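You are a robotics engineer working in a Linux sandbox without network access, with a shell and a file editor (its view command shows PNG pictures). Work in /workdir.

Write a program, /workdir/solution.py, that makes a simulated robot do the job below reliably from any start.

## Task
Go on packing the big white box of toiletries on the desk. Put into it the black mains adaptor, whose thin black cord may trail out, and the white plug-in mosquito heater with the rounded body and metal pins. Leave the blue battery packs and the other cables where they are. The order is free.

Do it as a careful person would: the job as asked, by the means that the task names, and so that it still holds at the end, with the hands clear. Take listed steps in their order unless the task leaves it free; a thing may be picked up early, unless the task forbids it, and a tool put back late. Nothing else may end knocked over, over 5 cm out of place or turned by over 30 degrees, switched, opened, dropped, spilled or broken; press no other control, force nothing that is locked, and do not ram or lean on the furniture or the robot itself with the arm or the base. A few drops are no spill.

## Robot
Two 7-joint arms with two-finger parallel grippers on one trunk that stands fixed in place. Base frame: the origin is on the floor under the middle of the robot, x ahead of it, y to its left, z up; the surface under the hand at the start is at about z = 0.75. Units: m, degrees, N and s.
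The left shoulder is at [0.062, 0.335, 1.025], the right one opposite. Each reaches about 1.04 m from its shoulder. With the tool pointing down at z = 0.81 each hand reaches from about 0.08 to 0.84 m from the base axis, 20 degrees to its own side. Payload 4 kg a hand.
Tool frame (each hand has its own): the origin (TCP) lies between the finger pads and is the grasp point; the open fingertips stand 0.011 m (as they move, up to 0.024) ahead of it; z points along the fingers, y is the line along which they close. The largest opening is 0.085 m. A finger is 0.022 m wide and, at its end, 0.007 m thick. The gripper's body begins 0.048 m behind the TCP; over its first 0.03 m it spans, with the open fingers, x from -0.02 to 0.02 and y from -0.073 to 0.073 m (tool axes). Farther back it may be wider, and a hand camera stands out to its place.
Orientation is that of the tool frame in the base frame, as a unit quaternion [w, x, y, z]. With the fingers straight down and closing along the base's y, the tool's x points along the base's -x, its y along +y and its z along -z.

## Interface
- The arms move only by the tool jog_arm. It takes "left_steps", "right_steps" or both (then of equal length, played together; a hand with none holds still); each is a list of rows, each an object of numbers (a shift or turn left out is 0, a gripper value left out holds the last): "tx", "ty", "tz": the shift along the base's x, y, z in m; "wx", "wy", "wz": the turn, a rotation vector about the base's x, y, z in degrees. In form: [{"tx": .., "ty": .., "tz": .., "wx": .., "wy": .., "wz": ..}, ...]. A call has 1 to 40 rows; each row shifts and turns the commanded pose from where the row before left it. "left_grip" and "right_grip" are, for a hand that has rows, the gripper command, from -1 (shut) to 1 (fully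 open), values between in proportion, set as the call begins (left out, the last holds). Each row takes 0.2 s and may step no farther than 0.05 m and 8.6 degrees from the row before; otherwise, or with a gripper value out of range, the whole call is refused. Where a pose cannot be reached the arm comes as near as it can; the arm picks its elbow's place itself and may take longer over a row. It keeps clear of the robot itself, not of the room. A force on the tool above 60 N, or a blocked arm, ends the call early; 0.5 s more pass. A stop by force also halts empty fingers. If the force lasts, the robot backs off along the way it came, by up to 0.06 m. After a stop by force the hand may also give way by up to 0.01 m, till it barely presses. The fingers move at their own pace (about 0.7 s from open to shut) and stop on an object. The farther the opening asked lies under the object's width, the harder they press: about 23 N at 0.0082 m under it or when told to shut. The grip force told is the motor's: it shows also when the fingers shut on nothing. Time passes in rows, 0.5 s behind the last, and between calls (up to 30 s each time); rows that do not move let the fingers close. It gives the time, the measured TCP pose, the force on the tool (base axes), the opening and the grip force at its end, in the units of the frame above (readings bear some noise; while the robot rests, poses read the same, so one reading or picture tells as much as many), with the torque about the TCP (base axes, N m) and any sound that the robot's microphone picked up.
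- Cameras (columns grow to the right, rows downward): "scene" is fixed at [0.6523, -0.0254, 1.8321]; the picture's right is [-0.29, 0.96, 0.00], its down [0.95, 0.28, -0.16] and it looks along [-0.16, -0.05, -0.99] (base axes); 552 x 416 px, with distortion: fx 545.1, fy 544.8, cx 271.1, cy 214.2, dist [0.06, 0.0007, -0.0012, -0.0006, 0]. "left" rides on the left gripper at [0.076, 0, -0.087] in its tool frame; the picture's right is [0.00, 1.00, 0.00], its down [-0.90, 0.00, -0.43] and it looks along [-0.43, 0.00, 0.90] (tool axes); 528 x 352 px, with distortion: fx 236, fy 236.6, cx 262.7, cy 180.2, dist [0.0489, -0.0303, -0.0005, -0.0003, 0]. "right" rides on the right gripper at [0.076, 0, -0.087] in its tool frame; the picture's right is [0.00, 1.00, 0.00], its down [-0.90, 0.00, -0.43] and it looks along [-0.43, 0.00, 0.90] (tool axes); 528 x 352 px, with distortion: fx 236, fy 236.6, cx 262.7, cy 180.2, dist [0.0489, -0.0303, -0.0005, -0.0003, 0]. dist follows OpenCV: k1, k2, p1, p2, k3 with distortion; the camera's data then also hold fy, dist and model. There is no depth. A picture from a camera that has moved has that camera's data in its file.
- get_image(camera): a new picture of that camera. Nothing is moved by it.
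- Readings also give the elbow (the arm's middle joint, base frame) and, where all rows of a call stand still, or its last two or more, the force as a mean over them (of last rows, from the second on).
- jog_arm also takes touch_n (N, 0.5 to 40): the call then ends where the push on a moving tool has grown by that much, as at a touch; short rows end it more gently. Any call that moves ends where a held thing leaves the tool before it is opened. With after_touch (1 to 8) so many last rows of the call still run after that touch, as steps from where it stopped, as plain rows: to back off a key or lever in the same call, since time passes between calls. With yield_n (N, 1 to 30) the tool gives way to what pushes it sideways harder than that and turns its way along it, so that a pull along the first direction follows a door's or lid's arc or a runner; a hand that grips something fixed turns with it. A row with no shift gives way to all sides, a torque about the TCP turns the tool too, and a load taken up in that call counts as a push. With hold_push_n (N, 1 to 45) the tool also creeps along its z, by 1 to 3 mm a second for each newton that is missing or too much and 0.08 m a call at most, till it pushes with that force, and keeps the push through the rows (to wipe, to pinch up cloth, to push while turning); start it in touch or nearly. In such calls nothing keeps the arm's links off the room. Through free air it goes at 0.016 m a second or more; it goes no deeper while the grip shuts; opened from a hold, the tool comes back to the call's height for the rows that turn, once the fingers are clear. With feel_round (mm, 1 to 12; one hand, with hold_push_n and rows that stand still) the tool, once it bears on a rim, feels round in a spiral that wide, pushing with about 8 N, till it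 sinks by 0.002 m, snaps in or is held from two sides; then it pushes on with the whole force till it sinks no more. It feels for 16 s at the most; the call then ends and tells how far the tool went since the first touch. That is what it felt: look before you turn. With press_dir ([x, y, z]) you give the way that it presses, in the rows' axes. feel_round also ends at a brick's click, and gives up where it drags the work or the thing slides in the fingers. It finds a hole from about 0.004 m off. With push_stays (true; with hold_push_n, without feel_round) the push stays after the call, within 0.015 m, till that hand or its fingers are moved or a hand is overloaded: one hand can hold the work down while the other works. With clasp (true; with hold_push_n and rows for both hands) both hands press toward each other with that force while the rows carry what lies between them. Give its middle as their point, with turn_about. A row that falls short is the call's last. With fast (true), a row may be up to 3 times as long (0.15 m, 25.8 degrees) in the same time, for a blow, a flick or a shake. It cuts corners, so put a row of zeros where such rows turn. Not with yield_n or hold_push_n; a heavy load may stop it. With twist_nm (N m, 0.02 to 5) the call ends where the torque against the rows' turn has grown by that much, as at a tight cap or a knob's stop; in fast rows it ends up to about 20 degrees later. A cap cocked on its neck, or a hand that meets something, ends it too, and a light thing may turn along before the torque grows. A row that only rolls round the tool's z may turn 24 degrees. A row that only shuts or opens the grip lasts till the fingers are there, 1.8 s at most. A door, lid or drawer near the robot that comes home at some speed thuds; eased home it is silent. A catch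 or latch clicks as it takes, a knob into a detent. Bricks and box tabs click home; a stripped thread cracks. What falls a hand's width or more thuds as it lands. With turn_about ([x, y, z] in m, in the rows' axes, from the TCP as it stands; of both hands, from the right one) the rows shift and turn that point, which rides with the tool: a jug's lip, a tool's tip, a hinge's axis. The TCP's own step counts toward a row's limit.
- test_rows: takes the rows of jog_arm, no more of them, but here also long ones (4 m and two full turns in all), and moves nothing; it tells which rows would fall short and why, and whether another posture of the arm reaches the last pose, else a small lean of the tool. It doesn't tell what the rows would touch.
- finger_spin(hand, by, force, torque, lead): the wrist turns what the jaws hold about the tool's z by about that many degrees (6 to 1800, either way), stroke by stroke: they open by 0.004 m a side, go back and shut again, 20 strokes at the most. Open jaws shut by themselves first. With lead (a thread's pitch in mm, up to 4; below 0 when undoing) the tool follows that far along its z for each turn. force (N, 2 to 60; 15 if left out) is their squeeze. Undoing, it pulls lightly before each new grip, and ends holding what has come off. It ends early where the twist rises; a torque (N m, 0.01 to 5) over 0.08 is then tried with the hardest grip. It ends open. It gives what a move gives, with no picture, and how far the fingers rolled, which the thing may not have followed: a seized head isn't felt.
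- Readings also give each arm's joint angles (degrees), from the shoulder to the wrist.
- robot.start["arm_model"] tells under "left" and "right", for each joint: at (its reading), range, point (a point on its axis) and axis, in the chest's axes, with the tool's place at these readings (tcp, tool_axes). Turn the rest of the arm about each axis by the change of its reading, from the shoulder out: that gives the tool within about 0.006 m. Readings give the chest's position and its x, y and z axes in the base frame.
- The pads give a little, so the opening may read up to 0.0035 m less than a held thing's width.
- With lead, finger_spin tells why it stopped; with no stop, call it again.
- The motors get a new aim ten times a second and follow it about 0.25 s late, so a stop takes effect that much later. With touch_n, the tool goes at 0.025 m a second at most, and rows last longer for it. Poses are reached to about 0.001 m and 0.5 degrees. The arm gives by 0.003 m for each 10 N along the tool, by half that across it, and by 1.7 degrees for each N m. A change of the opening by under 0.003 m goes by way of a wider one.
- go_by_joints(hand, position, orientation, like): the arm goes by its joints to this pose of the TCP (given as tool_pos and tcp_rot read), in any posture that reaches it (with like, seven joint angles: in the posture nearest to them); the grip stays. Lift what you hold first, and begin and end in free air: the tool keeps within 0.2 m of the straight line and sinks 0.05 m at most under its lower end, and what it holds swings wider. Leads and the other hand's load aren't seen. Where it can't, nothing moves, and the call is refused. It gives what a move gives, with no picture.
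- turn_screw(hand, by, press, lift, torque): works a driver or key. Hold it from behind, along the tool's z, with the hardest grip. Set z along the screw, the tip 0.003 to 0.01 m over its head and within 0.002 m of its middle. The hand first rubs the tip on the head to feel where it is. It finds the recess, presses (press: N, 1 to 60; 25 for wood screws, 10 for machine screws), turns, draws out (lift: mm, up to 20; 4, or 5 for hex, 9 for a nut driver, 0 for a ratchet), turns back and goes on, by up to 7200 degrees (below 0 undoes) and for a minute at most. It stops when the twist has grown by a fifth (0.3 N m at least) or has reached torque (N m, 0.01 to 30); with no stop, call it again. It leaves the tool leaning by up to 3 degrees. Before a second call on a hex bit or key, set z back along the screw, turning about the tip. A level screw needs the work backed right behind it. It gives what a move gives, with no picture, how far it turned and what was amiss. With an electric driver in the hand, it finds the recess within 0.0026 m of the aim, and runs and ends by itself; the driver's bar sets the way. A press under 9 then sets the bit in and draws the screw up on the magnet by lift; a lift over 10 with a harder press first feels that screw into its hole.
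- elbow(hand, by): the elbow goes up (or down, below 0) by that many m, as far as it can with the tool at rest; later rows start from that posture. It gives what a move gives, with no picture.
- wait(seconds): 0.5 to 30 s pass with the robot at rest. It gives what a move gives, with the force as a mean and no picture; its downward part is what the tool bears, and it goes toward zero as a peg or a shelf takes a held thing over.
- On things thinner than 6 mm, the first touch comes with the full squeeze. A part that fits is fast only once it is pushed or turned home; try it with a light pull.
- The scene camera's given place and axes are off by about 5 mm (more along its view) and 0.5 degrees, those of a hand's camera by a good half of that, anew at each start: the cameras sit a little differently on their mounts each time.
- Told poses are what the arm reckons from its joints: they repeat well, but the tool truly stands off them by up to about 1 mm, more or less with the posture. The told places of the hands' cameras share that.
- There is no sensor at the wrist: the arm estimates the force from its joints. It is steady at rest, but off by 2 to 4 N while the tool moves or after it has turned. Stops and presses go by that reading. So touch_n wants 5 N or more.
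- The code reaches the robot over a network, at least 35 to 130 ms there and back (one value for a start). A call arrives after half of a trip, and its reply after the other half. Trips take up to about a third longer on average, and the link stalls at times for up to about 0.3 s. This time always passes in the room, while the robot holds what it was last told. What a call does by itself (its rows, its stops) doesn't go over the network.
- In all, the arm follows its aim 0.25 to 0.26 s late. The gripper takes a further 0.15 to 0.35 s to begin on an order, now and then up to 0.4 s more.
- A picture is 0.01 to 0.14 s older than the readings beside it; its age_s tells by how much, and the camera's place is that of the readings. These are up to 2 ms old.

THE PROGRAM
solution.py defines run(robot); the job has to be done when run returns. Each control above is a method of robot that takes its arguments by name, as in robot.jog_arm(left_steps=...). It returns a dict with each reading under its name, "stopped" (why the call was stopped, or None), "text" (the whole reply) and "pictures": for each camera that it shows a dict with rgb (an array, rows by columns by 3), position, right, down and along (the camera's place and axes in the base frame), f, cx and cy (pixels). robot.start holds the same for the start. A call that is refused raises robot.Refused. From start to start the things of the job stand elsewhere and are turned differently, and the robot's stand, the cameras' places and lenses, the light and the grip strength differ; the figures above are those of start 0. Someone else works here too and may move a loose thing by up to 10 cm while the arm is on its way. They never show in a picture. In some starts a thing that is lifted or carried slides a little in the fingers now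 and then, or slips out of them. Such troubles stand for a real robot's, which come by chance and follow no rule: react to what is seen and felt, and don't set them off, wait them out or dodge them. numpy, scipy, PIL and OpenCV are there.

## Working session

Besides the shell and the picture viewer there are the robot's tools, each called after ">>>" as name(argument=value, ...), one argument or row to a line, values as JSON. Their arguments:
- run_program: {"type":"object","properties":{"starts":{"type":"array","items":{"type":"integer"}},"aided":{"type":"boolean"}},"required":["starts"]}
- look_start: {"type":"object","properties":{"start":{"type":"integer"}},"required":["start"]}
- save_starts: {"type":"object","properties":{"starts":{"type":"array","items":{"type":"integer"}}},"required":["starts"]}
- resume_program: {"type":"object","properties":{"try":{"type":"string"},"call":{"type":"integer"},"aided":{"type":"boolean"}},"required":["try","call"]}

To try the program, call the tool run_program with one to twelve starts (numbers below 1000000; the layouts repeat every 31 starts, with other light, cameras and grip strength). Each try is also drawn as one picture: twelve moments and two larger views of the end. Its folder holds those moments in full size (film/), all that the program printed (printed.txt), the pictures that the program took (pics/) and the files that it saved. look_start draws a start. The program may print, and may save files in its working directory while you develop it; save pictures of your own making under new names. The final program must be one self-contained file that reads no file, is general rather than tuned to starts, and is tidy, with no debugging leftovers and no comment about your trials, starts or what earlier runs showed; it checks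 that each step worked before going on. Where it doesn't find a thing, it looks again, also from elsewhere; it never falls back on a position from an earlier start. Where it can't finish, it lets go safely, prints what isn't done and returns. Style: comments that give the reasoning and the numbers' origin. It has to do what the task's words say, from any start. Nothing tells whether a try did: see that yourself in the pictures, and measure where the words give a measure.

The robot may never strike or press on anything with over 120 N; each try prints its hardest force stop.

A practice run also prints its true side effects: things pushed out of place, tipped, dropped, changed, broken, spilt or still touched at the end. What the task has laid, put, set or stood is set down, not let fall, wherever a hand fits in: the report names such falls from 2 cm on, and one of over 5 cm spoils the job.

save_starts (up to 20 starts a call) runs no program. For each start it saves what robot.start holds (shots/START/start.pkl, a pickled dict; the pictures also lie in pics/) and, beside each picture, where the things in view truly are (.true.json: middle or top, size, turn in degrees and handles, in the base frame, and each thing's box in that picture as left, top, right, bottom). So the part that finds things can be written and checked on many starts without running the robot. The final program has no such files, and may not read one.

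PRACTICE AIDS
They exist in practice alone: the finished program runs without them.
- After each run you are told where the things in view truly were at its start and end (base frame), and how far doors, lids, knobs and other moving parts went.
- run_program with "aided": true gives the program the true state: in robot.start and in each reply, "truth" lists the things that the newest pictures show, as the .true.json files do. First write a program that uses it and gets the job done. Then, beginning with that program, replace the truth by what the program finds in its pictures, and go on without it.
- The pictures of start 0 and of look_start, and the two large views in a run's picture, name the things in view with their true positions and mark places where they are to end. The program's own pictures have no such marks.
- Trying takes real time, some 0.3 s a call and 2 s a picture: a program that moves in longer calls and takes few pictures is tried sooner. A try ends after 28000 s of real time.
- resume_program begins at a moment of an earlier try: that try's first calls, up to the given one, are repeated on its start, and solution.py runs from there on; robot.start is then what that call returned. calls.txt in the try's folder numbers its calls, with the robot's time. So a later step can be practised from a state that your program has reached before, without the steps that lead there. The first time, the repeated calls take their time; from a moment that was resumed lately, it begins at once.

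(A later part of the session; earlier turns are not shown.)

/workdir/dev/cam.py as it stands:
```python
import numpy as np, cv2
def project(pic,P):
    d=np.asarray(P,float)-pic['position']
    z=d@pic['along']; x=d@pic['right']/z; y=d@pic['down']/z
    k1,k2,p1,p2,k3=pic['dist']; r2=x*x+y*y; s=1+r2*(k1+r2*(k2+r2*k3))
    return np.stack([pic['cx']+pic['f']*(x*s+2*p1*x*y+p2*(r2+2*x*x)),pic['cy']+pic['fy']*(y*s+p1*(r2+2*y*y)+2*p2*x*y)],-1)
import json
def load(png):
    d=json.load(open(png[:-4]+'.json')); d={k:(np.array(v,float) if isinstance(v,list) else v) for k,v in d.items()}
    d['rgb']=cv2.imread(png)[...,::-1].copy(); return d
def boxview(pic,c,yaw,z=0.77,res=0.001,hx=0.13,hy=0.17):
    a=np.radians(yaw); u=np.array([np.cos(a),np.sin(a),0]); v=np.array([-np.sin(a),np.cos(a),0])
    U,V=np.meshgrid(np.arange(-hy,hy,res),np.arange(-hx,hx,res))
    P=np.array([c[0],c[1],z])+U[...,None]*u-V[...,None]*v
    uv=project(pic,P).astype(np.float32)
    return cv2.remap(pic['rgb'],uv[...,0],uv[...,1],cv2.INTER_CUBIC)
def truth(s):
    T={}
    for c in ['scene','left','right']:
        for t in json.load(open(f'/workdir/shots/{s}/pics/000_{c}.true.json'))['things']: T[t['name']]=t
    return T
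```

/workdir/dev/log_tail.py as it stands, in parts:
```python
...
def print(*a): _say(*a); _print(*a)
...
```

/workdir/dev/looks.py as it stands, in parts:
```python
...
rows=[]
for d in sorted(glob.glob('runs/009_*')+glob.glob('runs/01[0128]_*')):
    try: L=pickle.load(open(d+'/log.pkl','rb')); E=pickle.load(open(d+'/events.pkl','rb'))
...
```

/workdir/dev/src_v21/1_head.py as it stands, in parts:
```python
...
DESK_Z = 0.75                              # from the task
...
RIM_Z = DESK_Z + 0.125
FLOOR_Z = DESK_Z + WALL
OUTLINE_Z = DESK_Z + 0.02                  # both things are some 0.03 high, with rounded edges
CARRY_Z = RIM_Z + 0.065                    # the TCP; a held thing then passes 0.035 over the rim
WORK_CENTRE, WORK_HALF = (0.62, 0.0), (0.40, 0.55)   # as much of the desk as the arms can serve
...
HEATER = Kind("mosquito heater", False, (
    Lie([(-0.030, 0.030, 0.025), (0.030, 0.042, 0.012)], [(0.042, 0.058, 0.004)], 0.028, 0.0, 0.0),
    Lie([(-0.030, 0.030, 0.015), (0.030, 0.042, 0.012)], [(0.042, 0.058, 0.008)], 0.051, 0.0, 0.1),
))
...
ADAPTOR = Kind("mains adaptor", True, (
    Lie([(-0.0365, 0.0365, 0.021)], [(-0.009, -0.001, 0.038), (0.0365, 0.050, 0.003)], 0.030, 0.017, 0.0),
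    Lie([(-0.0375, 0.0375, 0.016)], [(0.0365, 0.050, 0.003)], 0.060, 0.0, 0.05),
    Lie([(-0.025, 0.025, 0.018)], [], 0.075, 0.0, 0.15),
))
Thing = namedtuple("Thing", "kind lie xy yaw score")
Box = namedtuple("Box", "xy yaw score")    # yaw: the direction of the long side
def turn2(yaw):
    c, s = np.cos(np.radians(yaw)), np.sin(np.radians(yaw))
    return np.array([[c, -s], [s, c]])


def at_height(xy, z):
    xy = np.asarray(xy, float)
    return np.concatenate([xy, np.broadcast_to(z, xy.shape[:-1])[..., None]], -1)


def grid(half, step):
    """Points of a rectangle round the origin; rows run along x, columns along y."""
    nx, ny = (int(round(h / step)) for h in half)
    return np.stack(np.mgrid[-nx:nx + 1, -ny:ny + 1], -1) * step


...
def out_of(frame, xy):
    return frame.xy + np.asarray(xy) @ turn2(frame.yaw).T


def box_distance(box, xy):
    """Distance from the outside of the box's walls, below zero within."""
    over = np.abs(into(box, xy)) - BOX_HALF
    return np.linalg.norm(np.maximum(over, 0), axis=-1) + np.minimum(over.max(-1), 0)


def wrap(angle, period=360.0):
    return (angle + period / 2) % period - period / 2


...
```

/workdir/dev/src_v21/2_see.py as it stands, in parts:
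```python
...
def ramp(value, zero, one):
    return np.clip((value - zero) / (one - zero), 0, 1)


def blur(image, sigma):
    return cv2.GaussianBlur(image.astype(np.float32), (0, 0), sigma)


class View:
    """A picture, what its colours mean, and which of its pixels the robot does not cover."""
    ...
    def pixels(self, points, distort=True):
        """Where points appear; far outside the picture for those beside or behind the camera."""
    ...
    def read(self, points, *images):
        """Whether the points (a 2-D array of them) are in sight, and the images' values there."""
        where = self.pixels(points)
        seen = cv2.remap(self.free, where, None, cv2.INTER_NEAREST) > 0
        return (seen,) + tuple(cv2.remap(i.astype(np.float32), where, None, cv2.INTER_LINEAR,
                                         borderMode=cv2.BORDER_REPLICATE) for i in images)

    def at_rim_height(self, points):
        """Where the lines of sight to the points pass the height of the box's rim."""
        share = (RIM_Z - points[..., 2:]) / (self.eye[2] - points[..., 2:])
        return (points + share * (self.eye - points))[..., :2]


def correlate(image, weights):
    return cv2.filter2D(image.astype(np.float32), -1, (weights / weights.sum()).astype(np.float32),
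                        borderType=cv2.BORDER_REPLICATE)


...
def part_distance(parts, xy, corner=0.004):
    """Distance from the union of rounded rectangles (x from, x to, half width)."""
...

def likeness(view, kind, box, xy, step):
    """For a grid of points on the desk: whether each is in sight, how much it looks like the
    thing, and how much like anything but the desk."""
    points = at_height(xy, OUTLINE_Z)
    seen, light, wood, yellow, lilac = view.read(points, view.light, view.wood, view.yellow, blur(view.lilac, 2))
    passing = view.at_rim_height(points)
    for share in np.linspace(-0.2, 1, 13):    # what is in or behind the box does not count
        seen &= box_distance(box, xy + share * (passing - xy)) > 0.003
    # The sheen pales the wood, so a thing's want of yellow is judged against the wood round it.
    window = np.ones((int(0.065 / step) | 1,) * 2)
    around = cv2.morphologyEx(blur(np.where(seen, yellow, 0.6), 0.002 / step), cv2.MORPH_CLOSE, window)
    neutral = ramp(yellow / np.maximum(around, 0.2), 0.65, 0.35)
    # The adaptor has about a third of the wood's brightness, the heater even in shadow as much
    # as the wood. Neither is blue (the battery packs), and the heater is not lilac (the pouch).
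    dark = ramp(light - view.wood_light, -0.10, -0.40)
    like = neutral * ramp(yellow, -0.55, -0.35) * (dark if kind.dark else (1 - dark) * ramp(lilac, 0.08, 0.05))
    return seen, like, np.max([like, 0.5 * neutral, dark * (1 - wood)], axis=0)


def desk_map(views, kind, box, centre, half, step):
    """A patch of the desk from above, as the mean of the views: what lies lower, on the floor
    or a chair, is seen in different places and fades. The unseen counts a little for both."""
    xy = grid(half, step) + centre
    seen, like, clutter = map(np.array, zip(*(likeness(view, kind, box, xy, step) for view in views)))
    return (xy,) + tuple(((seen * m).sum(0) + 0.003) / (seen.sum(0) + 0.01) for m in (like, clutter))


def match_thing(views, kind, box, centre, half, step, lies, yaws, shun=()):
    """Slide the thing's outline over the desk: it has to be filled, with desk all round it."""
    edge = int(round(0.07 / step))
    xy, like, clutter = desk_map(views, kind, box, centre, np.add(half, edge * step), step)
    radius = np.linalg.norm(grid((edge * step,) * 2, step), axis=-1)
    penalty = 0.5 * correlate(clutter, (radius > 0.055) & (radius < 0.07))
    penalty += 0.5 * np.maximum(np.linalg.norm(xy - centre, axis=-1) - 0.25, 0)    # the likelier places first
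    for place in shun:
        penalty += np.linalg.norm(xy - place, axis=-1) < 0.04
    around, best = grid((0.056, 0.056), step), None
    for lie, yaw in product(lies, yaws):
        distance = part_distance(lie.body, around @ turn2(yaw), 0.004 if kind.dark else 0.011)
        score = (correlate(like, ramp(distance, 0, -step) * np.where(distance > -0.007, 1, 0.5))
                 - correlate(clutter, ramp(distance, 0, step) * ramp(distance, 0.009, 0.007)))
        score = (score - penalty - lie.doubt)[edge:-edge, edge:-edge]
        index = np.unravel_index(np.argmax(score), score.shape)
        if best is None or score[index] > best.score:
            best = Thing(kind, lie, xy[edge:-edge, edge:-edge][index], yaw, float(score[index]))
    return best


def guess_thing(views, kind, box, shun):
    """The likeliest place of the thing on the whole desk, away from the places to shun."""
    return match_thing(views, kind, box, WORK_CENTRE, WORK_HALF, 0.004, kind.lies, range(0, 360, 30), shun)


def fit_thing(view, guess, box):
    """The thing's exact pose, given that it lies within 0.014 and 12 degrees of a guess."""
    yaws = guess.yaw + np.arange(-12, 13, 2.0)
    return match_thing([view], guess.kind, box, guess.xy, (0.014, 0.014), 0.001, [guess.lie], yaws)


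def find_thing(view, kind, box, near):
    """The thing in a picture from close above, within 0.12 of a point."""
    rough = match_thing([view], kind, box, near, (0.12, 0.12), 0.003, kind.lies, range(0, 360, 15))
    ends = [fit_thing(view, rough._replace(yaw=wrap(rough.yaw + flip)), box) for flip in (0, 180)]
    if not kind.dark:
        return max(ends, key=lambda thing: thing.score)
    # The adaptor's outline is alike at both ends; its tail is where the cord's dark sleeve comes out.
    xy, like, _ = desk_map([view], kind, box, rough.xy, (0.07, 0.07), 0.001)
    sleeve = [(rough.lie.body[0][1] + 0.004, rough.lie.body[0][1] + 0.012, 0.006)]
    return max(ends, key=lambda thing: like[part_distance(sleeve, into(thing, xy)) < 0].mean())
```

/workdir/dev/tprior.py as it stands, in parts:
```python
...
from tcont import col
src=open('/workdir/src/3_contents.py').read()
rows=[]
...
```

View /workdir/dev/a.png

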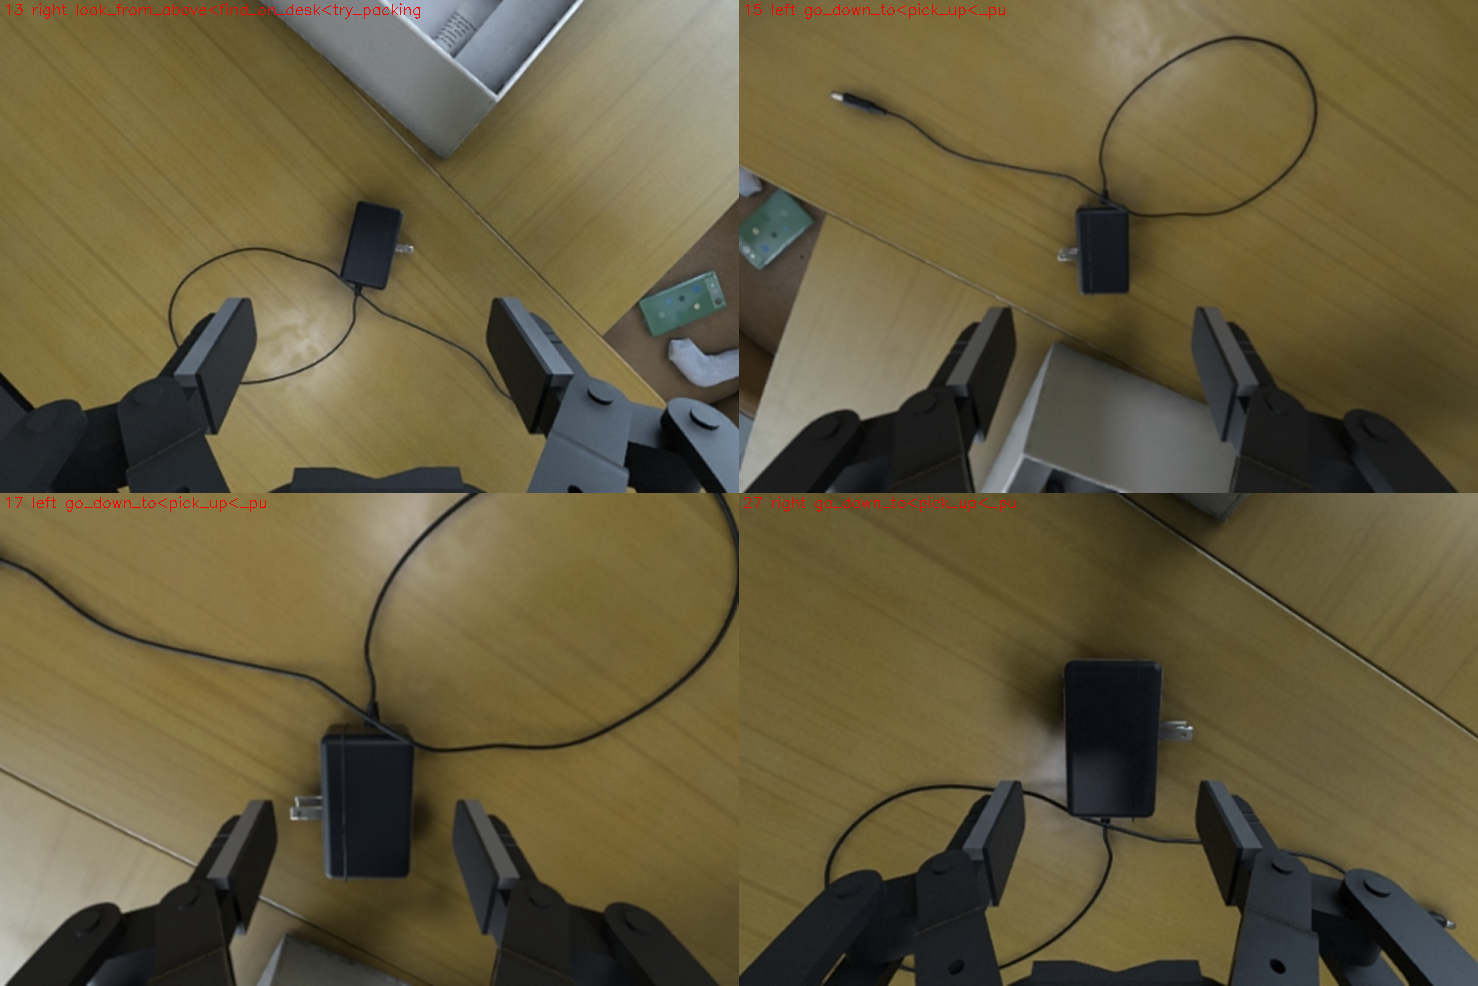

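```bash
cd /workdir && sed -i "s#glob.glob('runs/01\[0128\]_\*')#glob.glob('runs/01[0128]_*')+glob.glob('runs/022_*')#" dev/looks.py && python3 dev/looks.py >/dev/null && cat > dev/tfit.py <<'E'
import sys,pickle
from multiprocessing import Pool
src=sys.argv[1] if len(sys.argv)>1 else 'src'
exec(''.join(open(f'/workdir/{src}/{n}').read() for n in ('1_head.py','2_see.py')))
R=pickle.load(open('dev/looks.pkl','rb'))
BASE={'mosquito heater':(np.array([0.53,0.170]),-90),'mains adaptor':(np.array([0.516,-0.133]),-150)}
def one(r):
    t=r['thing']; kind=HEATER if 'heater' in t['kind'] else ADAPTOR
    b,yaw=BASE[t['kind']]; true=b+np.round((t['xy']-b)/0.05)*0.05
    if np.linalg.norm(true-t['xy'])>0.011 or abs(wrap(t['yaw']-yaw,180))>9 or 'start403' in r['run'] or t['score']<0.4: return None
    e=r['e']; v=View(e['cam'],e['pic'],e['state']); box=Box(**r['box'])
    f=fit_thing(v,Thing(kind,kind.lies[0],true+[0.002,-0.002],yaw,1),box)
    cls='find' if r['name']=='find_thing' and r['z']>0.9 else 'above' if r['z']>0.9 else 'near'
    return t['kind'],cls,*((f.xy-true)@turn2(yaw)*1000),f.yaw-yaw,f.score,r['run'][5:],r['i']
cv2.setNumThreads(1)
with Pool(4) as p: O=[o for o in p.map(one,R) if o]
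for k in BASE:
    for c in('find','above','near'):
        a=np.array([o[2:6] for o in O if o[:2]==(k,c)])
        print(f'{k:16s}{c:6s} n={len(a):3d} along {a[:,0].mean():5.1f} sd {a[:,0].std():.1f} [{a[:,0].min():5.1f} {a[:,0].max():4.1f}]  across {a[:,1].mean():5.1f} sd {a[:,1].std():.1f} [{a[:,1].min():5.1f} {a[:,1].max():4.1f}] yaw sd {a[:,2].std():.1f} score min {a[:,3].min():.2f} med {np.median(a[:,3]):.2f}')
E
nproc; python3 dev/tfit.py; python3 - <<'E'
import pickle,cv2,numpy as np
L=pickle.load(open('/workdir/runs/022_start428/log.pkl','rb'))
S=[e for e in L if e['cam']=='scene'][-62:]
ims=[cv2.resize(e['pic']['rgb'][190:350,255:455,::-1],None,fx=1.5,fy=1.5,interpolation=cv2.INTER_CUBIC) for e in S[::4]][:15]
cv2.imwrite('/workdir/dev/a.png',np.vstack([np.hstack(ims[i:i+5]) for i in range(0,15,5)]))
E
```

```text
2
mosquito heater find   n= 63 along  -0.8 sd 2.1 [ -5.0  5.0]  across   0.2 sd 2.0 [ -4.0  6.0] yaw sd 0.0 score min 0.72 med 0.85
mosquito heater above  n= 67 along  -0.4 sd 2.2 [ -6.0  5.0]  across  -0.0 sd 2.4 [ -4.0  8.0] yaw sd 0.4 score min 0.46 med 0.85
mosquito heater near   n= 57 along  -0.3 sd 2.2 [ -6.0  4.0]  across   0.2 sd 2.8 [ -4.0 10.0] yaw sd 2.6 score min 0.44 med 0.74
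mains adaptor   find   n= 59 along   0.5 sd 2.3 [ -4.0  7.7]  across   0.6 sd 2.0 [ -4.0  6.2] yaw sd 1.0 score min 0.78 med 0.89
mains adaptor   above  n= 60 along   0.7 sd 2.3 [ -5.0  7.6]  across   0.4 sd 1.5 [ -2.4  3.1] yaw sd 1.0 score min 0.73 med 0.85
mains adaptor   near   n= 59 along  -0.1 sd 2.6 [ -9.1  6.3]  across   0.6 sd 1.6 [ -2.7  3.6] yaw sd 0.7 score min 0.52 med 0.73
```

View /workdir/dev/a.png

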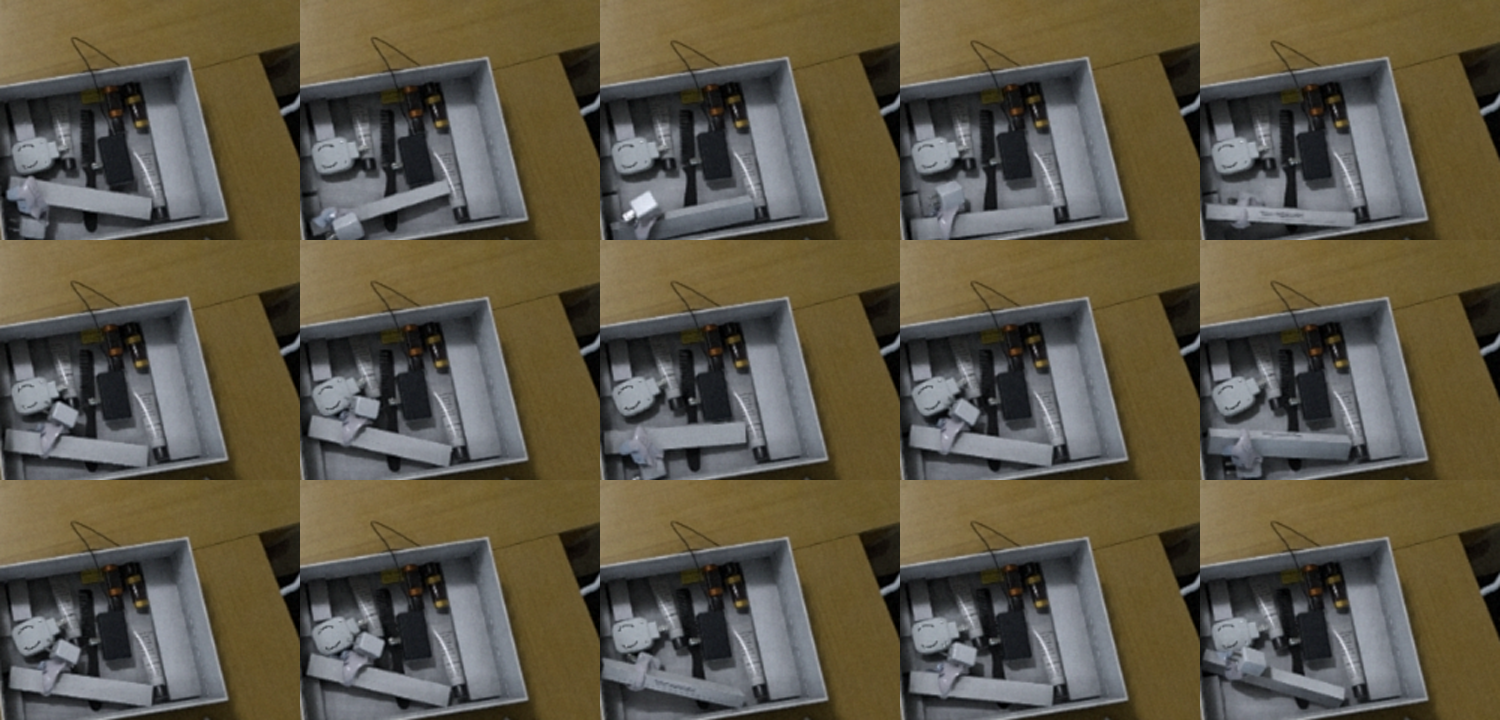

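```bash
cd /workdir && cat dev/stats.py; python3 dev/stats.py runs/009_* runs/01[0128]_* runs/022_* 2>&1 | cut -c1-200
```

```text
import sys,pickle,glob,re,numpy as np,os
for r in sys.argv[1:]:
    E=pickle.load(open(r+'/events.pkl','rb')); o=r.split('/')[-1].ljust(16)
    txt=open(r+('/log.txt' if os.path.exists(r+'/log.txt') else '/printed.txt')).read()
    for k in ('mosquito heater','mains adaptor'):
        g=[e[2] for e in E if e[0]=='guess_thing' and e[2]['kind']==k][0]
        f=[e[2] for e in E if e[0] in('find_thing','see_again') and e[2]['kind']==k]
        o+=' | %s moved %2.0f minscore %.2f'%(k[:5],1000*max(np.linalg.norm(t['xy']-g['xy']) for t in f),min(t['score'] for t in f))
    P=[e[2] for e in E if e[0]=='put_in']; G=[e[2] for e in E if e[0]=='pick_up']
    z=[float(m.group(1)) for m in re.finditer(r'set_opening<let_go<put_in\s+\[\s*\S+\s+\S+\s+([\d.]+)',txt)]
    for p,g,zz in zip(P,G[-len(P):] if len(G)>len(P) else G,z):
        o+=' | c%.1f h%2.0f land %+3.0f'%(p['cost'],p['height']*1000,1000*(zz-0.753-p['height']-g[1][1]['offset'][2]))
    print(o)
009_start1       | mosqu moved  9 minscore 0.75 | mains moved  4 minscore 0.77 | c3.8 h18 land  +3 | c1.0 h20 land  +3
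009_start14      | mosqu moved 33 minscore 0.82 | mains moved  8 minscore 0.78 | c1.1 h 4 land  -3 | c1.3 h20 land  +6
009_start3       | mosqu moved  4 minscore 0.71 | mains moved  9 minscore 0.66 | c2.4 h24 land  +2 | c1.9 h 2 land  +4
010_start10      | mosqu moved 37 minscore 0.73 | mains moved  4 minscore 0.68 | c2.6 h20 land  -1 | c2.4 h26 land  +1
010_start12      | mosqu moved  7 minscore 0.78 | mains moved  6 minscore 0.74 | c2.7 h30 land  +2 | c4.4 h 0 land  +4
010_start13      | mosqu moved 10 minscore 0.75 | mains moved  3 minscore 0.67 | c3.6 h20 land  -1 | c2.1 h18 land  +2
010_start17      | mosqu moved 10 minscore 0.75 | mains moved  6 minscore 0.68 | c2.8 h20 land  -4 | c4.6 h20 land  +1
010_start18      | mosqu moved 14 minscore 0.75 | mains moved  2 minscore 0.71 | c1.8 h18 land  -1 | c2.5 h20 land  +6
010_start7       | mosqu moved  6 minscore 0.76 | mains moved  4 minscore 0.73 | c3.5 h22 land  -1 | c1.3 h20 land  +2
010_start8       | mosqu moved  6 minscore 0.77 | mains moved  7 minscore 0.78 | c0.6 h18 land  +1 | c3.0 h24 land  +4
010_start9       | mosqu moved  6 minscore 0.70 | mains moved  3 minscore 0.68 | c3.9 h 8 land -10 | c2.6 h24 land  +9
011_start19      | mosqu moved 49 minscore 0.72 | mains moved  2 minscore 0.72 | c3.4 h20 land  -0 | c1.3 h 2 land  +1
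011_start20      | mosqu moved  7 minscore 0.72 | mains moved  3 minscore 0.75 | c6.2 h16 land -13 | c1.5 h16 land  +6
011_start21      | mosqu moved  6 minscore 0.59 | mains moved  4 minscore 0.62 | c3.1 h22 land  +3 | c1.1 h20 land  +3
011_start23      | mosqu moved  5 minscore 0.73 | mains moved  4 minscore 0.80 | c6.2 h20 land  +1 | c4.8 h18 land  +2
011_start24      | mosqu moved 16 minscore 0.64 | mains moved 11 minscore 0.65 | c3.7 h24 land  -0 | c1.4 h20 land  +8
011_start26      | mosqu moved  4 minscore 0.79 | mains moved 10 minscore 0.76 | c1.2 h18 land  +2 | c3.0 h18 land +16
011_start27      | mosqu moved  4 minscore 0.77 | mains moved  3 minscore 0.75 | c2.6 h18 land  +2 | c1.8 h20 land  +9
011_start28      | mosqu moved  4 minscore 0.78 | mains moved  2 minscore 0.74 | c0.7 h 2 land  -5 | c2.5 h28 land  +1
011_start29      | mosqu moved  6 minscore 0.74 | mains moved  6 minscore 0.73 | c2.5 h 8 land  -4 | c3.6 h18 land  +5
011_start31      | mosqu moved  5 minscore 0.72 | mains moved  2 minscore 0.74 | c0.3 h 0 land  +0 | c2.1 h26 land  -5
011_start33      | mosqu moved  2 minscore 0.81 | mains moved  3 minscore 0.77 | c2.6 h18 land  -0 | c2.0 h24 land  +4
011_start36      | mosqu moved  5 minscore 0.73 | mains moved  6 minscore 0.73 | c1.7 h20 land  -2 | c2.0 h20 land +10
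012_start1000    | mosqu moved  4 minscore 0.72 | mains moved  8 minscore 0.74 | c3.0 h 4 land  -7 | c1.5 h20 land  +5
012_start100009  | mosqu moved  7 minscore 0.76 | mains moved 10 minscore 0.70 | c2.3 h18 land  +0 | c2.8 h26 land  +1
012_start200010  | mosqu moved  4 minscore 0.79 | mains moved 15 minscore 0.78 | c2.3 h18 land  +1 | c4.5 h12 land  +8
012_start2001    | mosqu moved  6 minscore 0.73 | mains moved  8 minscore 0.65 | c2.8 h18 land  +5 | c2.6 h20 land  -0
012_start300011  | mosqu moved  9 minscore 0.76 | mains moved  6 minscore 0.65 | c0.6 h20 land  -0 | c3.4 h20 land  +5
012_start3002    | mosqu moved 13 minscore 0.66 | mains moved  5 minscore 0.73 | c3.4 h 0 land  +0 | c0.7 h18 land  +5
012_start4003    | mosqu moved  1 minscore 0.76 | mains moved  3 minscore 0.72 | c1.6 h20 land  +0 | c3.3 h20 land  +8
012_start50004   | mosqu moved  5 minscore 0.74 | mains moved  4 minscore 0.77 | c3.8 h18 land  +0 | c1.0 h18 land  +2
012_start60005   | mosqu moved  3 minscore 0.80 | mains moved  7 minscore 0.85 | c1.3 h20 land  -1 | c6.2 h32 land  -3
012_start70006   | mosqu moved  4 minscore 0.75 | mains moved  6 minscore 0.79 | c3.2 h 4 land  -0 | c0.8 h20 land  +2
012_start80007   | mosqu moved 11 minscore 0.74 | mains moved 12 minscore 0.73 | c2.5 h22 land  -2 | c1.1 h20 land  -1
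012_start900008  | mosqu moved  6 minscore 0.75 | mains moved  5 minscore 0.67 | c2.6 h16 land  +2 | c1.0 h18 land  +3
018_start403     | mosqu moved  6 minscore 0.72 | mains moved 25 minscore 0.55 | c2.3 h 0 land  +1 | c0.9 h20 land  +6
018_start405     | mosqu moved  6 minscore 0.77 | mains moved  6 minscore 0.79 | c2.0 h20 land  +0 | c1.3 h20 land  +6
018_start408     | mosqu moved  6 minscore 0.81 | mains moved  8 minscore 0.79 | c2.4 h16 land  +0 | c1.7 h 4 land  +7
018_start415     | mosqu moved 17 minscore 0.73 | mains moved  7 minscore 0.64 | c3.2 h30 land  +1 | c3.4 h 2 land  +3
018_start416     | mosqu moved 11 minscore 0.76 | mains moved  8 minscore 0.76 | c0.9 h20 land  -0 | c8.6 h18 land  +5
018_start417     | mosqu moved 34 minscore 0.80 | mains moved 10 minscore 0.78 | c1.0 h 2 land  -1 | c0.7 h18 land  +6
018_start421     | mosqu moved 11 minscore 0.45 | mains moved  4 minscore 0.52 | c1.5 h20 land  +2
018_start425     | mosqu moved  6 minscore 0.74 | mains moved  4 minscore 0.70 | c3.8 h20 land  +3 | c6.6 h 0 land  +7
018_start426     | mosqu moved  4 minscore 0.62 | mains moved  4 minscore 0.76 | c6.8 h20 land  +1 | c2.7 h24 land +11
018_start428     | mosqu moved 39 minscore 0.80 | mains moved  3 minscore 0.81 | c10.6 h14 land  +5 | c1.4 h34 land  +7
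018_start429     | mosqu moved 12 minscore 0.76 | mains moved  7 minscore 0.71 | c2.8 h22 land  +3 | c0.8 h 0 land  +3
018_start432     | mosqu moved  6 minscore 0.71 | mains moved  8 minscore 0.67 | c2.0 h18 land  +1 | c7.1 h12 land  +1
Traceback (most recent call last):
  File "/workdir/dev/stats.py", line 8, in <module>
    o+=' | %s moved %2.0f minscore %.2f'%(k[:5],1000*max(np.linalg.norm(t['xy']-g['xy']) for t in f),min(t['score'] for t in f))
                                                     ~~~^^^^^^^^^^^^^^^^^^^^^^^^^^^^^^^^^^^^^^^^^^^^
ValueError: max() iterable argument is empty
```

```bash
cd /workdir && cat dev/tsee.py && cp -r src dev/src_v22 && python3 - <<'E'
def sub(path, old, new):
    s=open(path).read(); assert s.count(old)==1, (path, old, s.count(old)); open(path,'w').write(s.replace(old,new))
sub('src/2_see.py','''def likeness(view, kind, box, xy, step):
    """For a grid of points on the desk: whether each is in sight, how much it looks like the
    thing, and how much like anything but the desk."""
    points = at_height(xy, OUTLINE_Z)
    seen, light, wood, yellow, lilac = view.read(points, view.light, view.wood, view.yellow, blur(view.lilac, 2))
    passing = view.at_rim_height(points)
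    for share in np.linspace(-0.2, 1, 13):    # what is in or behind the box does not count
        seen &= box_distance(box, xy + share * (passing - xy)) > 0.003
''','''def likeness(view, kind, box, points, step):
    """For a level grid of points over the desk: whether each is in sight, how much it looks
    like the thing, and how much like anything but the desk."""
    seen, light, wood, yellow, lilac = view.read(points, view.light, view.wood, view.yellow, blur(view.lilac, 2))
    low, high = view.passing(points, DESK_Z), view.passing(points, RIM_Z)
    for share in np.linspace(0, 1, 9):    # what is in or behind the box does not count
        seen &= box_distance(box, low + share * (high - low)) > 0.003
''')
sub('src/2_see.py','''def desk_map(views, kind, box, centre, half, step):
    """A patch of the desk from above, as the mean of the views: what lies lower, on the floor
    or a chair, is seen in different places and fades. The unseen counts a little for both."""
    xy = grid(half, step) + centre
    seen, like, clutter = map(np.array, zip(*(likeness(view, kind, box, xy, step) for view in views)))
    return (xy,) + tuple(((seen * m).sum(0) + 0.003) / (seen.sum(0) + 0.01) for m in (like, clutter))
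''','''def desk_map(views, kind, box, xy, step, height):
    """A patch of the desk at that height, as the mean of the views: what lies lower, on the floor
    or a chair, is seen in different places and fades. The unseen counts a little for both."""
    points = at_height(xy, DESK_Z + height)
    seen, like, clutter = map(np.array, zip(*(likeness(view, kind, box, points, step) for view in views)))
    return [((seen * m).sum(0) + 0.003) / (seen.sum(0) + 0.01) for m in (like, clutter)]
''')
sub('src/2_see.py','''    xy, like, clutter = desk_map(views, kind, box, centre, np.add(half, edge * step), step)
    radius = np.linalg.norm(grid((edge * step,) * 2, step), axis=-1)
    penalty = 0.5 * correlate(clutter, (radius > 0.055) & (radius < 0.07))
    penalty += 0.5 * np.maximum(np.linalg.norm(xy - centre, axis=-1) - 0.25, 0)    # the likelier places first
    for place in shun:
        penalty += np.linalg.norm(xy - place, axis=-1) < 0.04
    around, best = grid((0.056, 0.056), step), None
    for lie, yaw in product(lies, yaws):
        distance = part_distance(lie.body, around @ turn2(yaw), 0.004 if kind.dark else 0.011)
        score = (correlate(like, ramp(distance, 0, -step) * np.where(distance > -0.007, 1, 0.5))
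                 - correlate(clutter, ramp(distance, 0, step) * ramp(distance, 0.009, 0.007)))
        score = (score - penalty - lie.doubt)[edge:-edge, edge:-edge]
        index = np.unravel_index(np.argmax(score), score.shape)
        if best is None or score[index] > best.score:
            best = Thing(kind, lie, xy[edge:-edge, edge:-edge][index], yaw, float(score[index]))
    return best
''','''    xy = grid(np.add(half, edge * step), step) + centre
    bottom = desk_map(views, kind, box, xy, step, 0.007)
    radius = np.linalg.norm(grid((edge * step,) * 2, step), axis=-1)
    penalty = 0.5 * correlate(bottom[1], (radius > 0.055) & (radius < 0.07))
    penalty += 0.5 * np.maximum(np.linalg.norm(xy - centre, axis=-1) - 0.25, 0)    # the likelier places first
    for place in shun:
        penalty += np.linalg.norm(xy - place, axis=-1) < 0.04
    around, best = grid((0.056, 0.056), step), None
    for lie in lies:
        # In perspective the sides widen the outline. The footprint is what shows at the bottom
        # and at the top alike, both taken within the rounded edges.
        like, clutter = np.minimum(bottom, desk_map(views, kind, box, xy, step, lie.height - 0.002))
        for yaw in yaws:
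            distance = part_distance(lie.body, around @ turn2(yaw), 0.004 if kind.dark else 0.011)
            score = (correlate(like, ramp(distance, 0, -step) * np.where(distance > -0.007, 1, 0.5))
                     - correlate(clutter, ramp(distance, 0, step) * ramp(distance, 0.009, 0.007)))
            score = (score - penalty - lie.doubt)[edge:-edge, edge:-edge]
            index = np.unravel_index(np.argmax(score), score.shape)
            if best is None or score[index] > best.score:
                best = Thing(kind, lie, xy[edge:-edge, edge:-edge][index], yaw, float(score[index]))
    return best
''')
sub('src/2_see.py','''    xy, like, _ = desk_map([view], kind, box, rough.xy, (0.07, 0.07), 0.001)
''','''    xy = grid((0.07, 0.07), 0.001) + rough.xy
    like, _ = desk_map([view], kind, box, xy, 0.001, 0.02)
''')
sub('src/2_see.py','''    def at_rim_height(self, points):
        """Where the lines of sight to the points pass the height of the box's rim."""
        share = (RIM_Z - points[..., 2:]) / (self.eye[2] - points[..., 2:])
''','''    def passing(self, points, z):
        """Where the lines of sight through the points pass that height."""
        share = (z - points[..., 2:]) / (self.eye[2] - points[..., 2:])
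''')
sub('src/3_contents.py','view.at_rim_height(points)','view.passing(points, RIM_Z)')
sub('src/1_head.py','''OUTLINE_Z = DESK_Z + 0.02                  # both things are some 0.03 high, with rounded edges
''','')
E
grep -n "OUTLINE_Z\|at_rim" src/*.py; sed -i 's/Pool(4)/Pool(2)/' dev/tfit.py; time python3 dev/tfit.py
```

```text
import sys,pickle,time,glob; sys.path.insert(0,'/workdir/dev')
from cam import truth
exec(''.join(open(f).read() for f in sorted(glob.glob('/workdir/src/[12]_*.py'))))
def tru(T):
    a=np.array(T['black mains adaptor']['centre'][:2]); h=np.array(T['white plug-in mosquito heater']['centre'][:2]); b=T['big white box']
    return a+[0.0025,0.009],h+[0,0.014],b
if __name__=='__main__':
  for s in list(range(30))+list(range(31,40)):
    d=pickle.load(open(f'/workdir/shots/{s}/start.pkl','rb')); a,h,b=tru(truth(s)); o=f'{s:2d}'
    t0=time.time()
    v=[View(c,d['pictures'][c],d) for c in ('scene','left','right')]; bx=search_box(v[0])
    o+=' box %s %4.1f %.2f'%(np.round((bx.xy-b['centre'][:2])*1000).astype(int),wrap(bx.yaw-b['yaw'],180),bx.score)
    for k,p in((HEATER,h),(ADAPTOR,a)):
        t=guess_thing(v,k,bx,[]); t2=guess_thing(v,k,bx,[t.xy]); o+=' | %s %s %4.0f L%d %.2f'%(k.name[1],np.round((t.xy-p)*1000).astype(int),t.yaw,k.lies.index(t.lie),t.score); o+=" (%.2f %s)"%(t2.score,t2.xy.round(2))
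    print(o,'%.1fs'%(time.time()-t0))
mosquito heater find   n= 63 along  -0.5 sd 2.1 [ -5.0  6.0]  across   0.2 sd 1.9 [ -4.0  6.0] yaw sd 0.0 score min 0.78 med 0.86
mosquito heater above  n= 67 along  -0.1 sd 2.2 [ -5.0  5.0]  across   0.0 sd 2.3 [ -4.0  8.0] yaw sd 0.0 score min 0.41 med 0.85
mosquito heater near   n= 57 along   0.4 sd 2.3 [ -5.0  5.0]  across   0.1 sd 2.7 [ -4.0 10.0] yaw sd 0.7 score min 0.55 med 0.72
mains adaptor   find   n= 59 along   0.9 sd 2.3 [ -4.0  7.7]  across   0.6 sd 2.0 [ -4.0  6.2] yaw sd 1.1 score min 0.85 med 0.89
mains adaptor   above  n= 60 along   1.0 sd 2.1 [ -3.7  6.7]  across   0.5 sd 1.5 [ -2.9  3.1] yaw sd 1.1 score min 0.72 med 0.89
mains adaptor   near   n= 59 along   1.0 sd 2.2 [ -5.0  5.8]  across   0.5 sd 1.5 [ -2.6  3.6] yaw sd 0.7 score min 0.59 med 0.81
real	0m29.473s
user	0m56.591s
sys	0m0.441s
```

```bash
cd /workdir && python3 dev/tsee.py
```

```text
 0 box [-8 -5]  0.1 0.98 | o [ 2 -4]  270 L0 0.68 (0.39 [ 0.78 -0.48]) | a [ 0 -1]  210 L0 0.76 (0.15 [ 0.48 -0.16]) 4.1s
 1 box [3 9] -0.1 0.94 | o [0 0]  270 L0 0.77 (0.46 [ 0.83 -0.43]) | a [-2  3]  210 L0 0.73 (0.17 [ 0.6  -0.11]) 3.9s
 2 box [  0 -10]  0.6 0.65 | o [-2 -8]  270 L0 0.61 (0.20 [0.8 0.4]) | a [ 0 -5]   30 L0 0.66 (0.11 [ 0.48 -0.16]) 3.8s
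 3 box [5 3]  0.3 0.98 | o [-2 -6]  270 L0 0.66 (0.37 [ 0.82 -0.36]) | a [-4 -3]  210 L0 0.73 (0.17 [ 0.55 -0.07]) 3.9s
 4 box [-4 -5] -0.4 0.88 | o [-2 -6]  270 L0 0.89 (0.45 [ 0.82 -0.44]) | a [-4 -3]  210 L0 0.77 (0.12 [ 0.48 -0.11]) 3.9s
 5 box [4 6]  0.2 0.90 | o [ 0 -2]   90 L0 0.64 (0.41 [ 0.88 -0.38]) | a [-6  1]   30 L0 0.65 (0.10 [ 0.6  -0.06]) 3.8s
 6 box [-9  2] -0.2 0.72 | o [-2  2]  270 L0 0.68 (0.43 [0.76 0.05]) | a [0 5]  210 L0 0.77 (0.19 [ 0.48 -0.1 ]) 3.8s
 7 box [9 0]  0.3 0.97 | o [ 2 -4]  270 L0 0.75 (0.50 [ 0.8  -0.44]) | a [ 0 -1]  210 L0 0.76 (0.16 [ 0.55 -0.12]) 3.8s
 8 box [-3  6]  0.3 0.97 | o [-2 -2]  270 L0 0.68 (0.27 [ 0.93 -0.42]) | a [-4  1]  210 L0 0.72 (0.26 [0.85 0.37]) 3.8s
 9 box [4 7]  0.7 0.92 | o [-2  2]  270 L0 0.75 (0.38 [ 0.83 -0.52]) | a [0 5]  210 L0 0.69 (0.12 [0.74 0.39]) 4.0s
10 box [-3  0]  0.3 0.98 | o [-2 -4]  270 L0 0.76 (0.22 [0.64 0.41]) | a [0 3]   30 L0 0.80 (0.18 [ 0.48 -0.15]) 4.3s
11 box [-4 -4]  0.3 0.87 | o [ 0 -4]  270 L0 0.66 (0.38 [ 0.84 -0.45]) | a [-2 -1]  210 L0 0.77 (0.37 [0.79 0.42]) 4.4s
12 box [-5  3]  0.1 0.76 | o [ 0 -4]   90 L0 0.66 (0.42 [ 0.87 -0.48]) | a [-2 -1]  210 L0 0.62 (0.12 [0.83 0.43]) 4.5s
13 box [-8 -8]  0.1 0.89 | o [0 0]  270 L0 0.59 (0.33 [ 0.92 -0.52]) | a [-2 -1]  210 L0 0.70 (0.16 [ 0.53 -0.16]) 4.4s
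14 box [-8  3] -0.2 0.92 | o [-2  2]  270 L0 0.65 (0.23 [ 0.7  -0.06]) | a [-8  5]   30 L0 0.67 (0.11 [0.79 0.38]) 4.3s
15 box [-10  -1] -0.1 0.74 | o [ 4 -4]  270 L0 0.65 (0.39 [ 0.78 -0.45]) | a [-2 -1]   30 L0 0.64 (0.09 [ 0.53 -0.16]) 4.4s
16 box [5 1]  0.3 0.90 | o [-2 -6]  270 L0 0.74 (0.39 [ 0.85 -0.52]) | a [0 1]  210 L0 0.73 (0.24 [0.75 0.38]) 4.4s
17 box [-1 -4]  0.1 0.88 | o [ 0 -4]  270 L0 0.76 (0.43 [ 0.9  -0.48]) | a [-2 -1]  210 L0 0.70 (0.22 [0.88 0.41]) 4.4s
18 box [ -2 -10]  0.8 0.77 | o [ -2 -10]   90 L0 0.61 (0.43 [ 0.82 -0.45]) | a [-4 -3]   30 L0 0.56 (0.17 [0.73 0.51]) 4.4s
19 box [ 7 -3] -0.3 0.75 | o [-2 -6]  270 L0 0.70 (0.28 [0.79 0.37]) | a [-4 -3]   30 L0 0.73 (0.14 [ 0.55 -0.17]) 4.3s
20 box [ 7 10] -0.1 0.60 | o [ 0 -2]  270 L0 0.75 (0.25 [ 0.79 -0.49]) | a [2 5]   30 L0 0.72 (0.21 [0.99 0.39]) 4.5s
21 box [-3  5] -0.7 0.85 | o [2 0]  270 L0 0.69 (0.34 [ 0.8  -0.48]) | a [ 0 -1]   30 L0 0.61 (0.16 [0.79 0.12]) 4.7s
22 box [-7  3]  0.4 0.78 | o [-2 -4]  270 L0 0.68 (0.19 [ 0.78 -0.45]) | a [-4  3]   30 L0 0.69 (0.12 [0.76 0.43]) 4.7s
23 box [ 1 -2]  0.0 0.92 | o [-2 -4]  270 L0 0.78 (0.40 [ 0.87 -0.5 ]) | a [-4 -1]   30 L0 0.63 (0.18 [0.86 0.42]) 4.5s
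24 box [ -5 -12]  0.6 0.83 | o [-2 -4]  270 L0 0.62 (0.29 [0.86 0.1 ]) | a [-4 -1]   30 L0 0.64 (0.15 [ 0.49 -0.17]) 4.7s
25 box [3 6]  0.6 0.80 | o [-2  2]  270 L0 0.75 (0.23 [ 0.64 -0.46]) | a [0 5]  210 L0 0.73 (0.28 [0.84 0.48]) 4.5s
26 box [-6 -1]  0.4 0.85 | o [-2 -4]  270 L0 0.71 (0.43 [ 0.82 -0.49]) | a [-4 -1]   30 L0 0.67 (0.09 [ 0.55 -0.12]) 4.5s
27 box [ 8 10]  0.8 0.68 | o [ 2 -4]  270 L0 0.70 (0.21 [ 0.64 -0.52]) | a [ 0 -1]   30 L0 0.64 (0.15 [ 0.55 -0.11]) 4.4s
28 box [-1  2]  0.7 0.90 | o [ 0 -4]  270 L0 0.87 (0.39 [ 0.84 -0.44]) | a [-2 -1]  210 L0 0.79 (0.17 [0.89 0.11]) 4.6s
29 box [-4  6] -0.1 0.79 | o [ 0 -2]  270 L0 0.69 (0.38 [ 0.88 -0.49]) | a [-2  1]   30 L0 0.67 (0.09 [ 0.53 -0.2 ]) 4.2s
31 box [ 3 -5] -0.4 0.74 | o [-2 -4]  270 L0 0.72 (0.38 [ 0.78 -0.52]) | a [ 0 -1]   30 L0 0.74 (0.13 [ 0.48 -0.16]) 4.5s
32 box [3 7] -0.1 0.88 | o [0 4]  270 L0 0.73 (0.39 [ 0.84 -0.46]) | a [-2  3]  210 L0 0.81 (0.24 [0.86 0.43]) 4.4s
33 box [-3 -3]  0.4 0.80 | o [-2  0]  270 L0 0.73 (0.48 [ 0.86 -0.49]) | a [-4 -1]  210 L0 0.75 (0.26 [0.83 0.42]) 4.4s
34 box [ 1 -5]  0.5 0.89 | o [-2 -2]  270 L0 0.77 (0.45 [ 0.84 -0.44]) | a [0 1]  210 L0 0.70 (0.13 [0.82 0.47]) 4.3s
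35 box [-8 -6]  0.2 0.87 | o [ 2 -2]  270 L0 0.57 (0.24 [ 0.83 -0.44]) | a [-4 -3]  210 L0 0.75 (0.15 [ 0.48 -0.11]) 4.6s
36 box [0 6]  0.6 0.77 | o [0 2]  270 L0 0.86 (0.34 [ 0.68 -0.49]) | a [-2  5]  210 L0 0.83 (0.15 [0.83 0.18]) 4.5s
37 box [ -9 -11] -0.9 0.80 | o [-2 -2]  270 L0 0.66 (0.50 [0.75 0.04]) | a [-4 -3]  210 L0 0.61 (0.13 [ 0.48 -0.11]) 4.6s
38 box [-2 -7]  0.9 0.88 | o [-2 -4]  270 L0 0.72 (0.39 [ 0.83 -0.48]) | a [ 0 -1]  210 L0 0.53 (0.08 [ 0.66 -0.07]) 4.5s
39 box [ 4 -6]  0.1 0.72 | o [-2 -6]  270 L0 0.69 (0.20 [ 0.63 -0.55]) | a [ 0 -3]   30 L0 0.69 (0.12 [ 0.55 -0.16]) 4.7s
```

```bash
cd /workdir && grep -v "\* box\|ranked" runs/022_start1001/log.txt | cut -c1-175 | sed -n '/INJECT/,$p'; python3 - <<'E'
import pickle
L=pickle.load(open('/workdir/runs/022_start1001/log.pkl','rb')); print(len(L))
E
```

```text
INJECT dropH drop
     37.3 r  4 travel<_p<try_packing                  [0.5044 0.1126 0.9396] y-80 p20 w0.0508 g44 F[0.1, 0.0, -1.3] 
     38.5 r  1 set_opening<_p<try_packing             [0.5044 0.1126 0.9397] y-80 p20 w0.0851 g0 F[0.3, 0.5, -0.7] 
     40.1 r  1 set_opening<_p<try_packing             [0.5043 0.1126 0.9396] y-80 p20 w0.0000 g35 F[0.0, 0.0, -1.0] 
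     42.3 r  8 travel<put_in<_p                       [7.787e-01 7.000e-04 9.399e-01] y-128 p40 w0.0000 g36 F[2.2, 0.9, -2.7] 
Setback with the mosquito heater: it slipped out of the fingers.
     45.2 r  1 set_opening<let_go<free_hands          [0.7783 0.0011 0.94  ] y-128 p40 w0.0121 g0 F[2.3, 0.6, -2.0] 
     47.4 r  8 travel<look_from_above<inspect_box     [ 0.6874 -0.1555  0.9691] y-180 p25 w0.0851 g0 F[1.3, 0.5, -3.0] 
   pic 9 right look_from_above<inspect_box<has_arrived
     49.6 r  3 travel<look_from_above<inspect_box     [ 0.7368 -0.0959  0.969 ] y-180 p25 w0.0851 g0 F[1.6, 0.6, -3.4] 
   pic 10 right look_from_above<inspect_box<has_arrived
     50.9 r  3 travel<look_from_above<inspect_box     [ 0.6864 -0.0351  0.9698] y-180 p25 w0.0851 g0 F[2.5, 0.7, -3.7] 
   pic 11 right look_from_above<inspect_box<has_arrived
     52.4 r  3 travel<look_from_above<inspect_box     [ 0.6875 -0.0951  0.9688] y-180 p25 w0.0851 g0 F[2.5, 0.8, -2.8] 
   pic 12 right look_from_above<inspect_box<has_arrived
 * measure_box Box([ 0.7395 -0.095 ] 97.4 s=0.89)
 * map_contents Contents
 * heap_grew False
 * guess_thing Thing(mosquito heater L0 [0.532 0.12 ] 270 s=0.65)
     57.9 l+11 travel<look_from_above<find_on_desk    [0.5091 0.1431 0.9592] y135 p25 w0.0851 g0 F[4.5, -0.6, -2.7] 
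   pic 13 left look_from_above<find_on_desk<try_packing
   pic 14 scene check_box<find_on_desk<try_packing
 * find_thing Thing(mosquito heater L0 [0.429 0.044] -47 s=0.27)
     61.2 l  9 travel<park<searching_views            [0.3802 0.4402 1.1005] y130 p35 w0.0851 g0 F[4.2, -2.3, -2.1] 
   pic 15 scene searching_views<find_on_desk<try_packing
   pic 16 left searching_views<find_on_desk<try_packing
   pic 17 right searching_views<find_on_desk<try_packing
 * guess_thing Thing(mosquito heater L0 [0.752 0.128] 270 s=0.50)
     65.7 l 12 travel<look_from_above<find_on_desk    [0.7286 0.1503 0.9577] y135 p25 w0.0851 g0 F[4.0, -1.1, -0.5] 
   pic 18 left look_from_above<find_on_desk<try_packing
 * find_thing Thing(mosquito heater L1 [0.752 0.134] -82 s=0.59)
 * guess_thing Thing(mains adaptor L0 [ 0.516 -0.184] 210 s=0.45)
19
```

```bash
cd /workdir && cat > dev/t1001.py <<'E'
import sys,pickle
exec(''.join(open(f'/workdir/src/{n}').read() for n in ('1_head.py','2_see.py')))
L=pickle.load(open('runs/022_start1001/log.pkl','rb'))
box=Box(np.array([0.7395,-0.095]),97.4,1)
e=L[18]; v=View(e['cam'],e['pic'],e['state'])
for lie in HEATER.lies:
    t=match_thing([v],HEATER,box,(0.752,0.128),(0.03,0.03),0.002,[lie],range(0,360,10)); print(t[2:], fit_thing(v,t,box)[2:])
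t=find_thing(v,HEATER,box,(0.752,0.128)); print(t[1:])
print(guess_thing([View(L[i]['cam'],L[i]['pic'],L[i]['state']) for i in (15,16,17)],HEATER,box,[])[1:])
im=e['pic']['rgb'][...,::-1].copy(); im=cv2.resize(im,None,fx=2.6,fy=2.6,interpolation=cv2.INTER_CUBIC)
for x0,x1,h in t.lie.body:
    p=v.pixels(at_height(out_of(t,np.array([(x0,-h),(x1,-h),(x1,h),(x0,h)])),DESK_Z+t.lie.height))*2.6+0.8
    cv2.polylines(im,[p.round().astype(np.int32)],True,(0,0,255),1)
cv2.imwrite('dev/a.png',im)
E
python3 dev/t1001.py; tail -3 runs/022_start428/calls.txt
```

```text
(array([0.748, 0.13 ]), 290, 0.5485994219779968) (array([0.747, 0.13 ]), np.float64(292.0), 0.5269561409950256)
(array([0.752, 0.132]), 280, 0.744634747505188) (array([0.751, 0.131]), np.float64(278.0), 0.7493807077407837)
(Lie(body=[(-0.03, 0.03, 0.015), (0.03, 0.042, 0.012)], extras=[(0.042, 0.058, 0.008)], height=0.051, grip_x=0.0, doubt=0.1), array([0.751, 0.131]), np.float64(-82.0), 0.7493807077407837)
(Lie(body=[(-0.03, 0.03, 0.015), (0.03, 0.042, 0.012)], extras=[(0.042, 0.058, 0.008)], height=0.051, grip_x=0.0, doubt=0.1), array([0.756, 0.116]), 90, 0.5365025997161865)
208 343.5 s get_image
209 346.1 s wait
210 346.1 s get_image
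```

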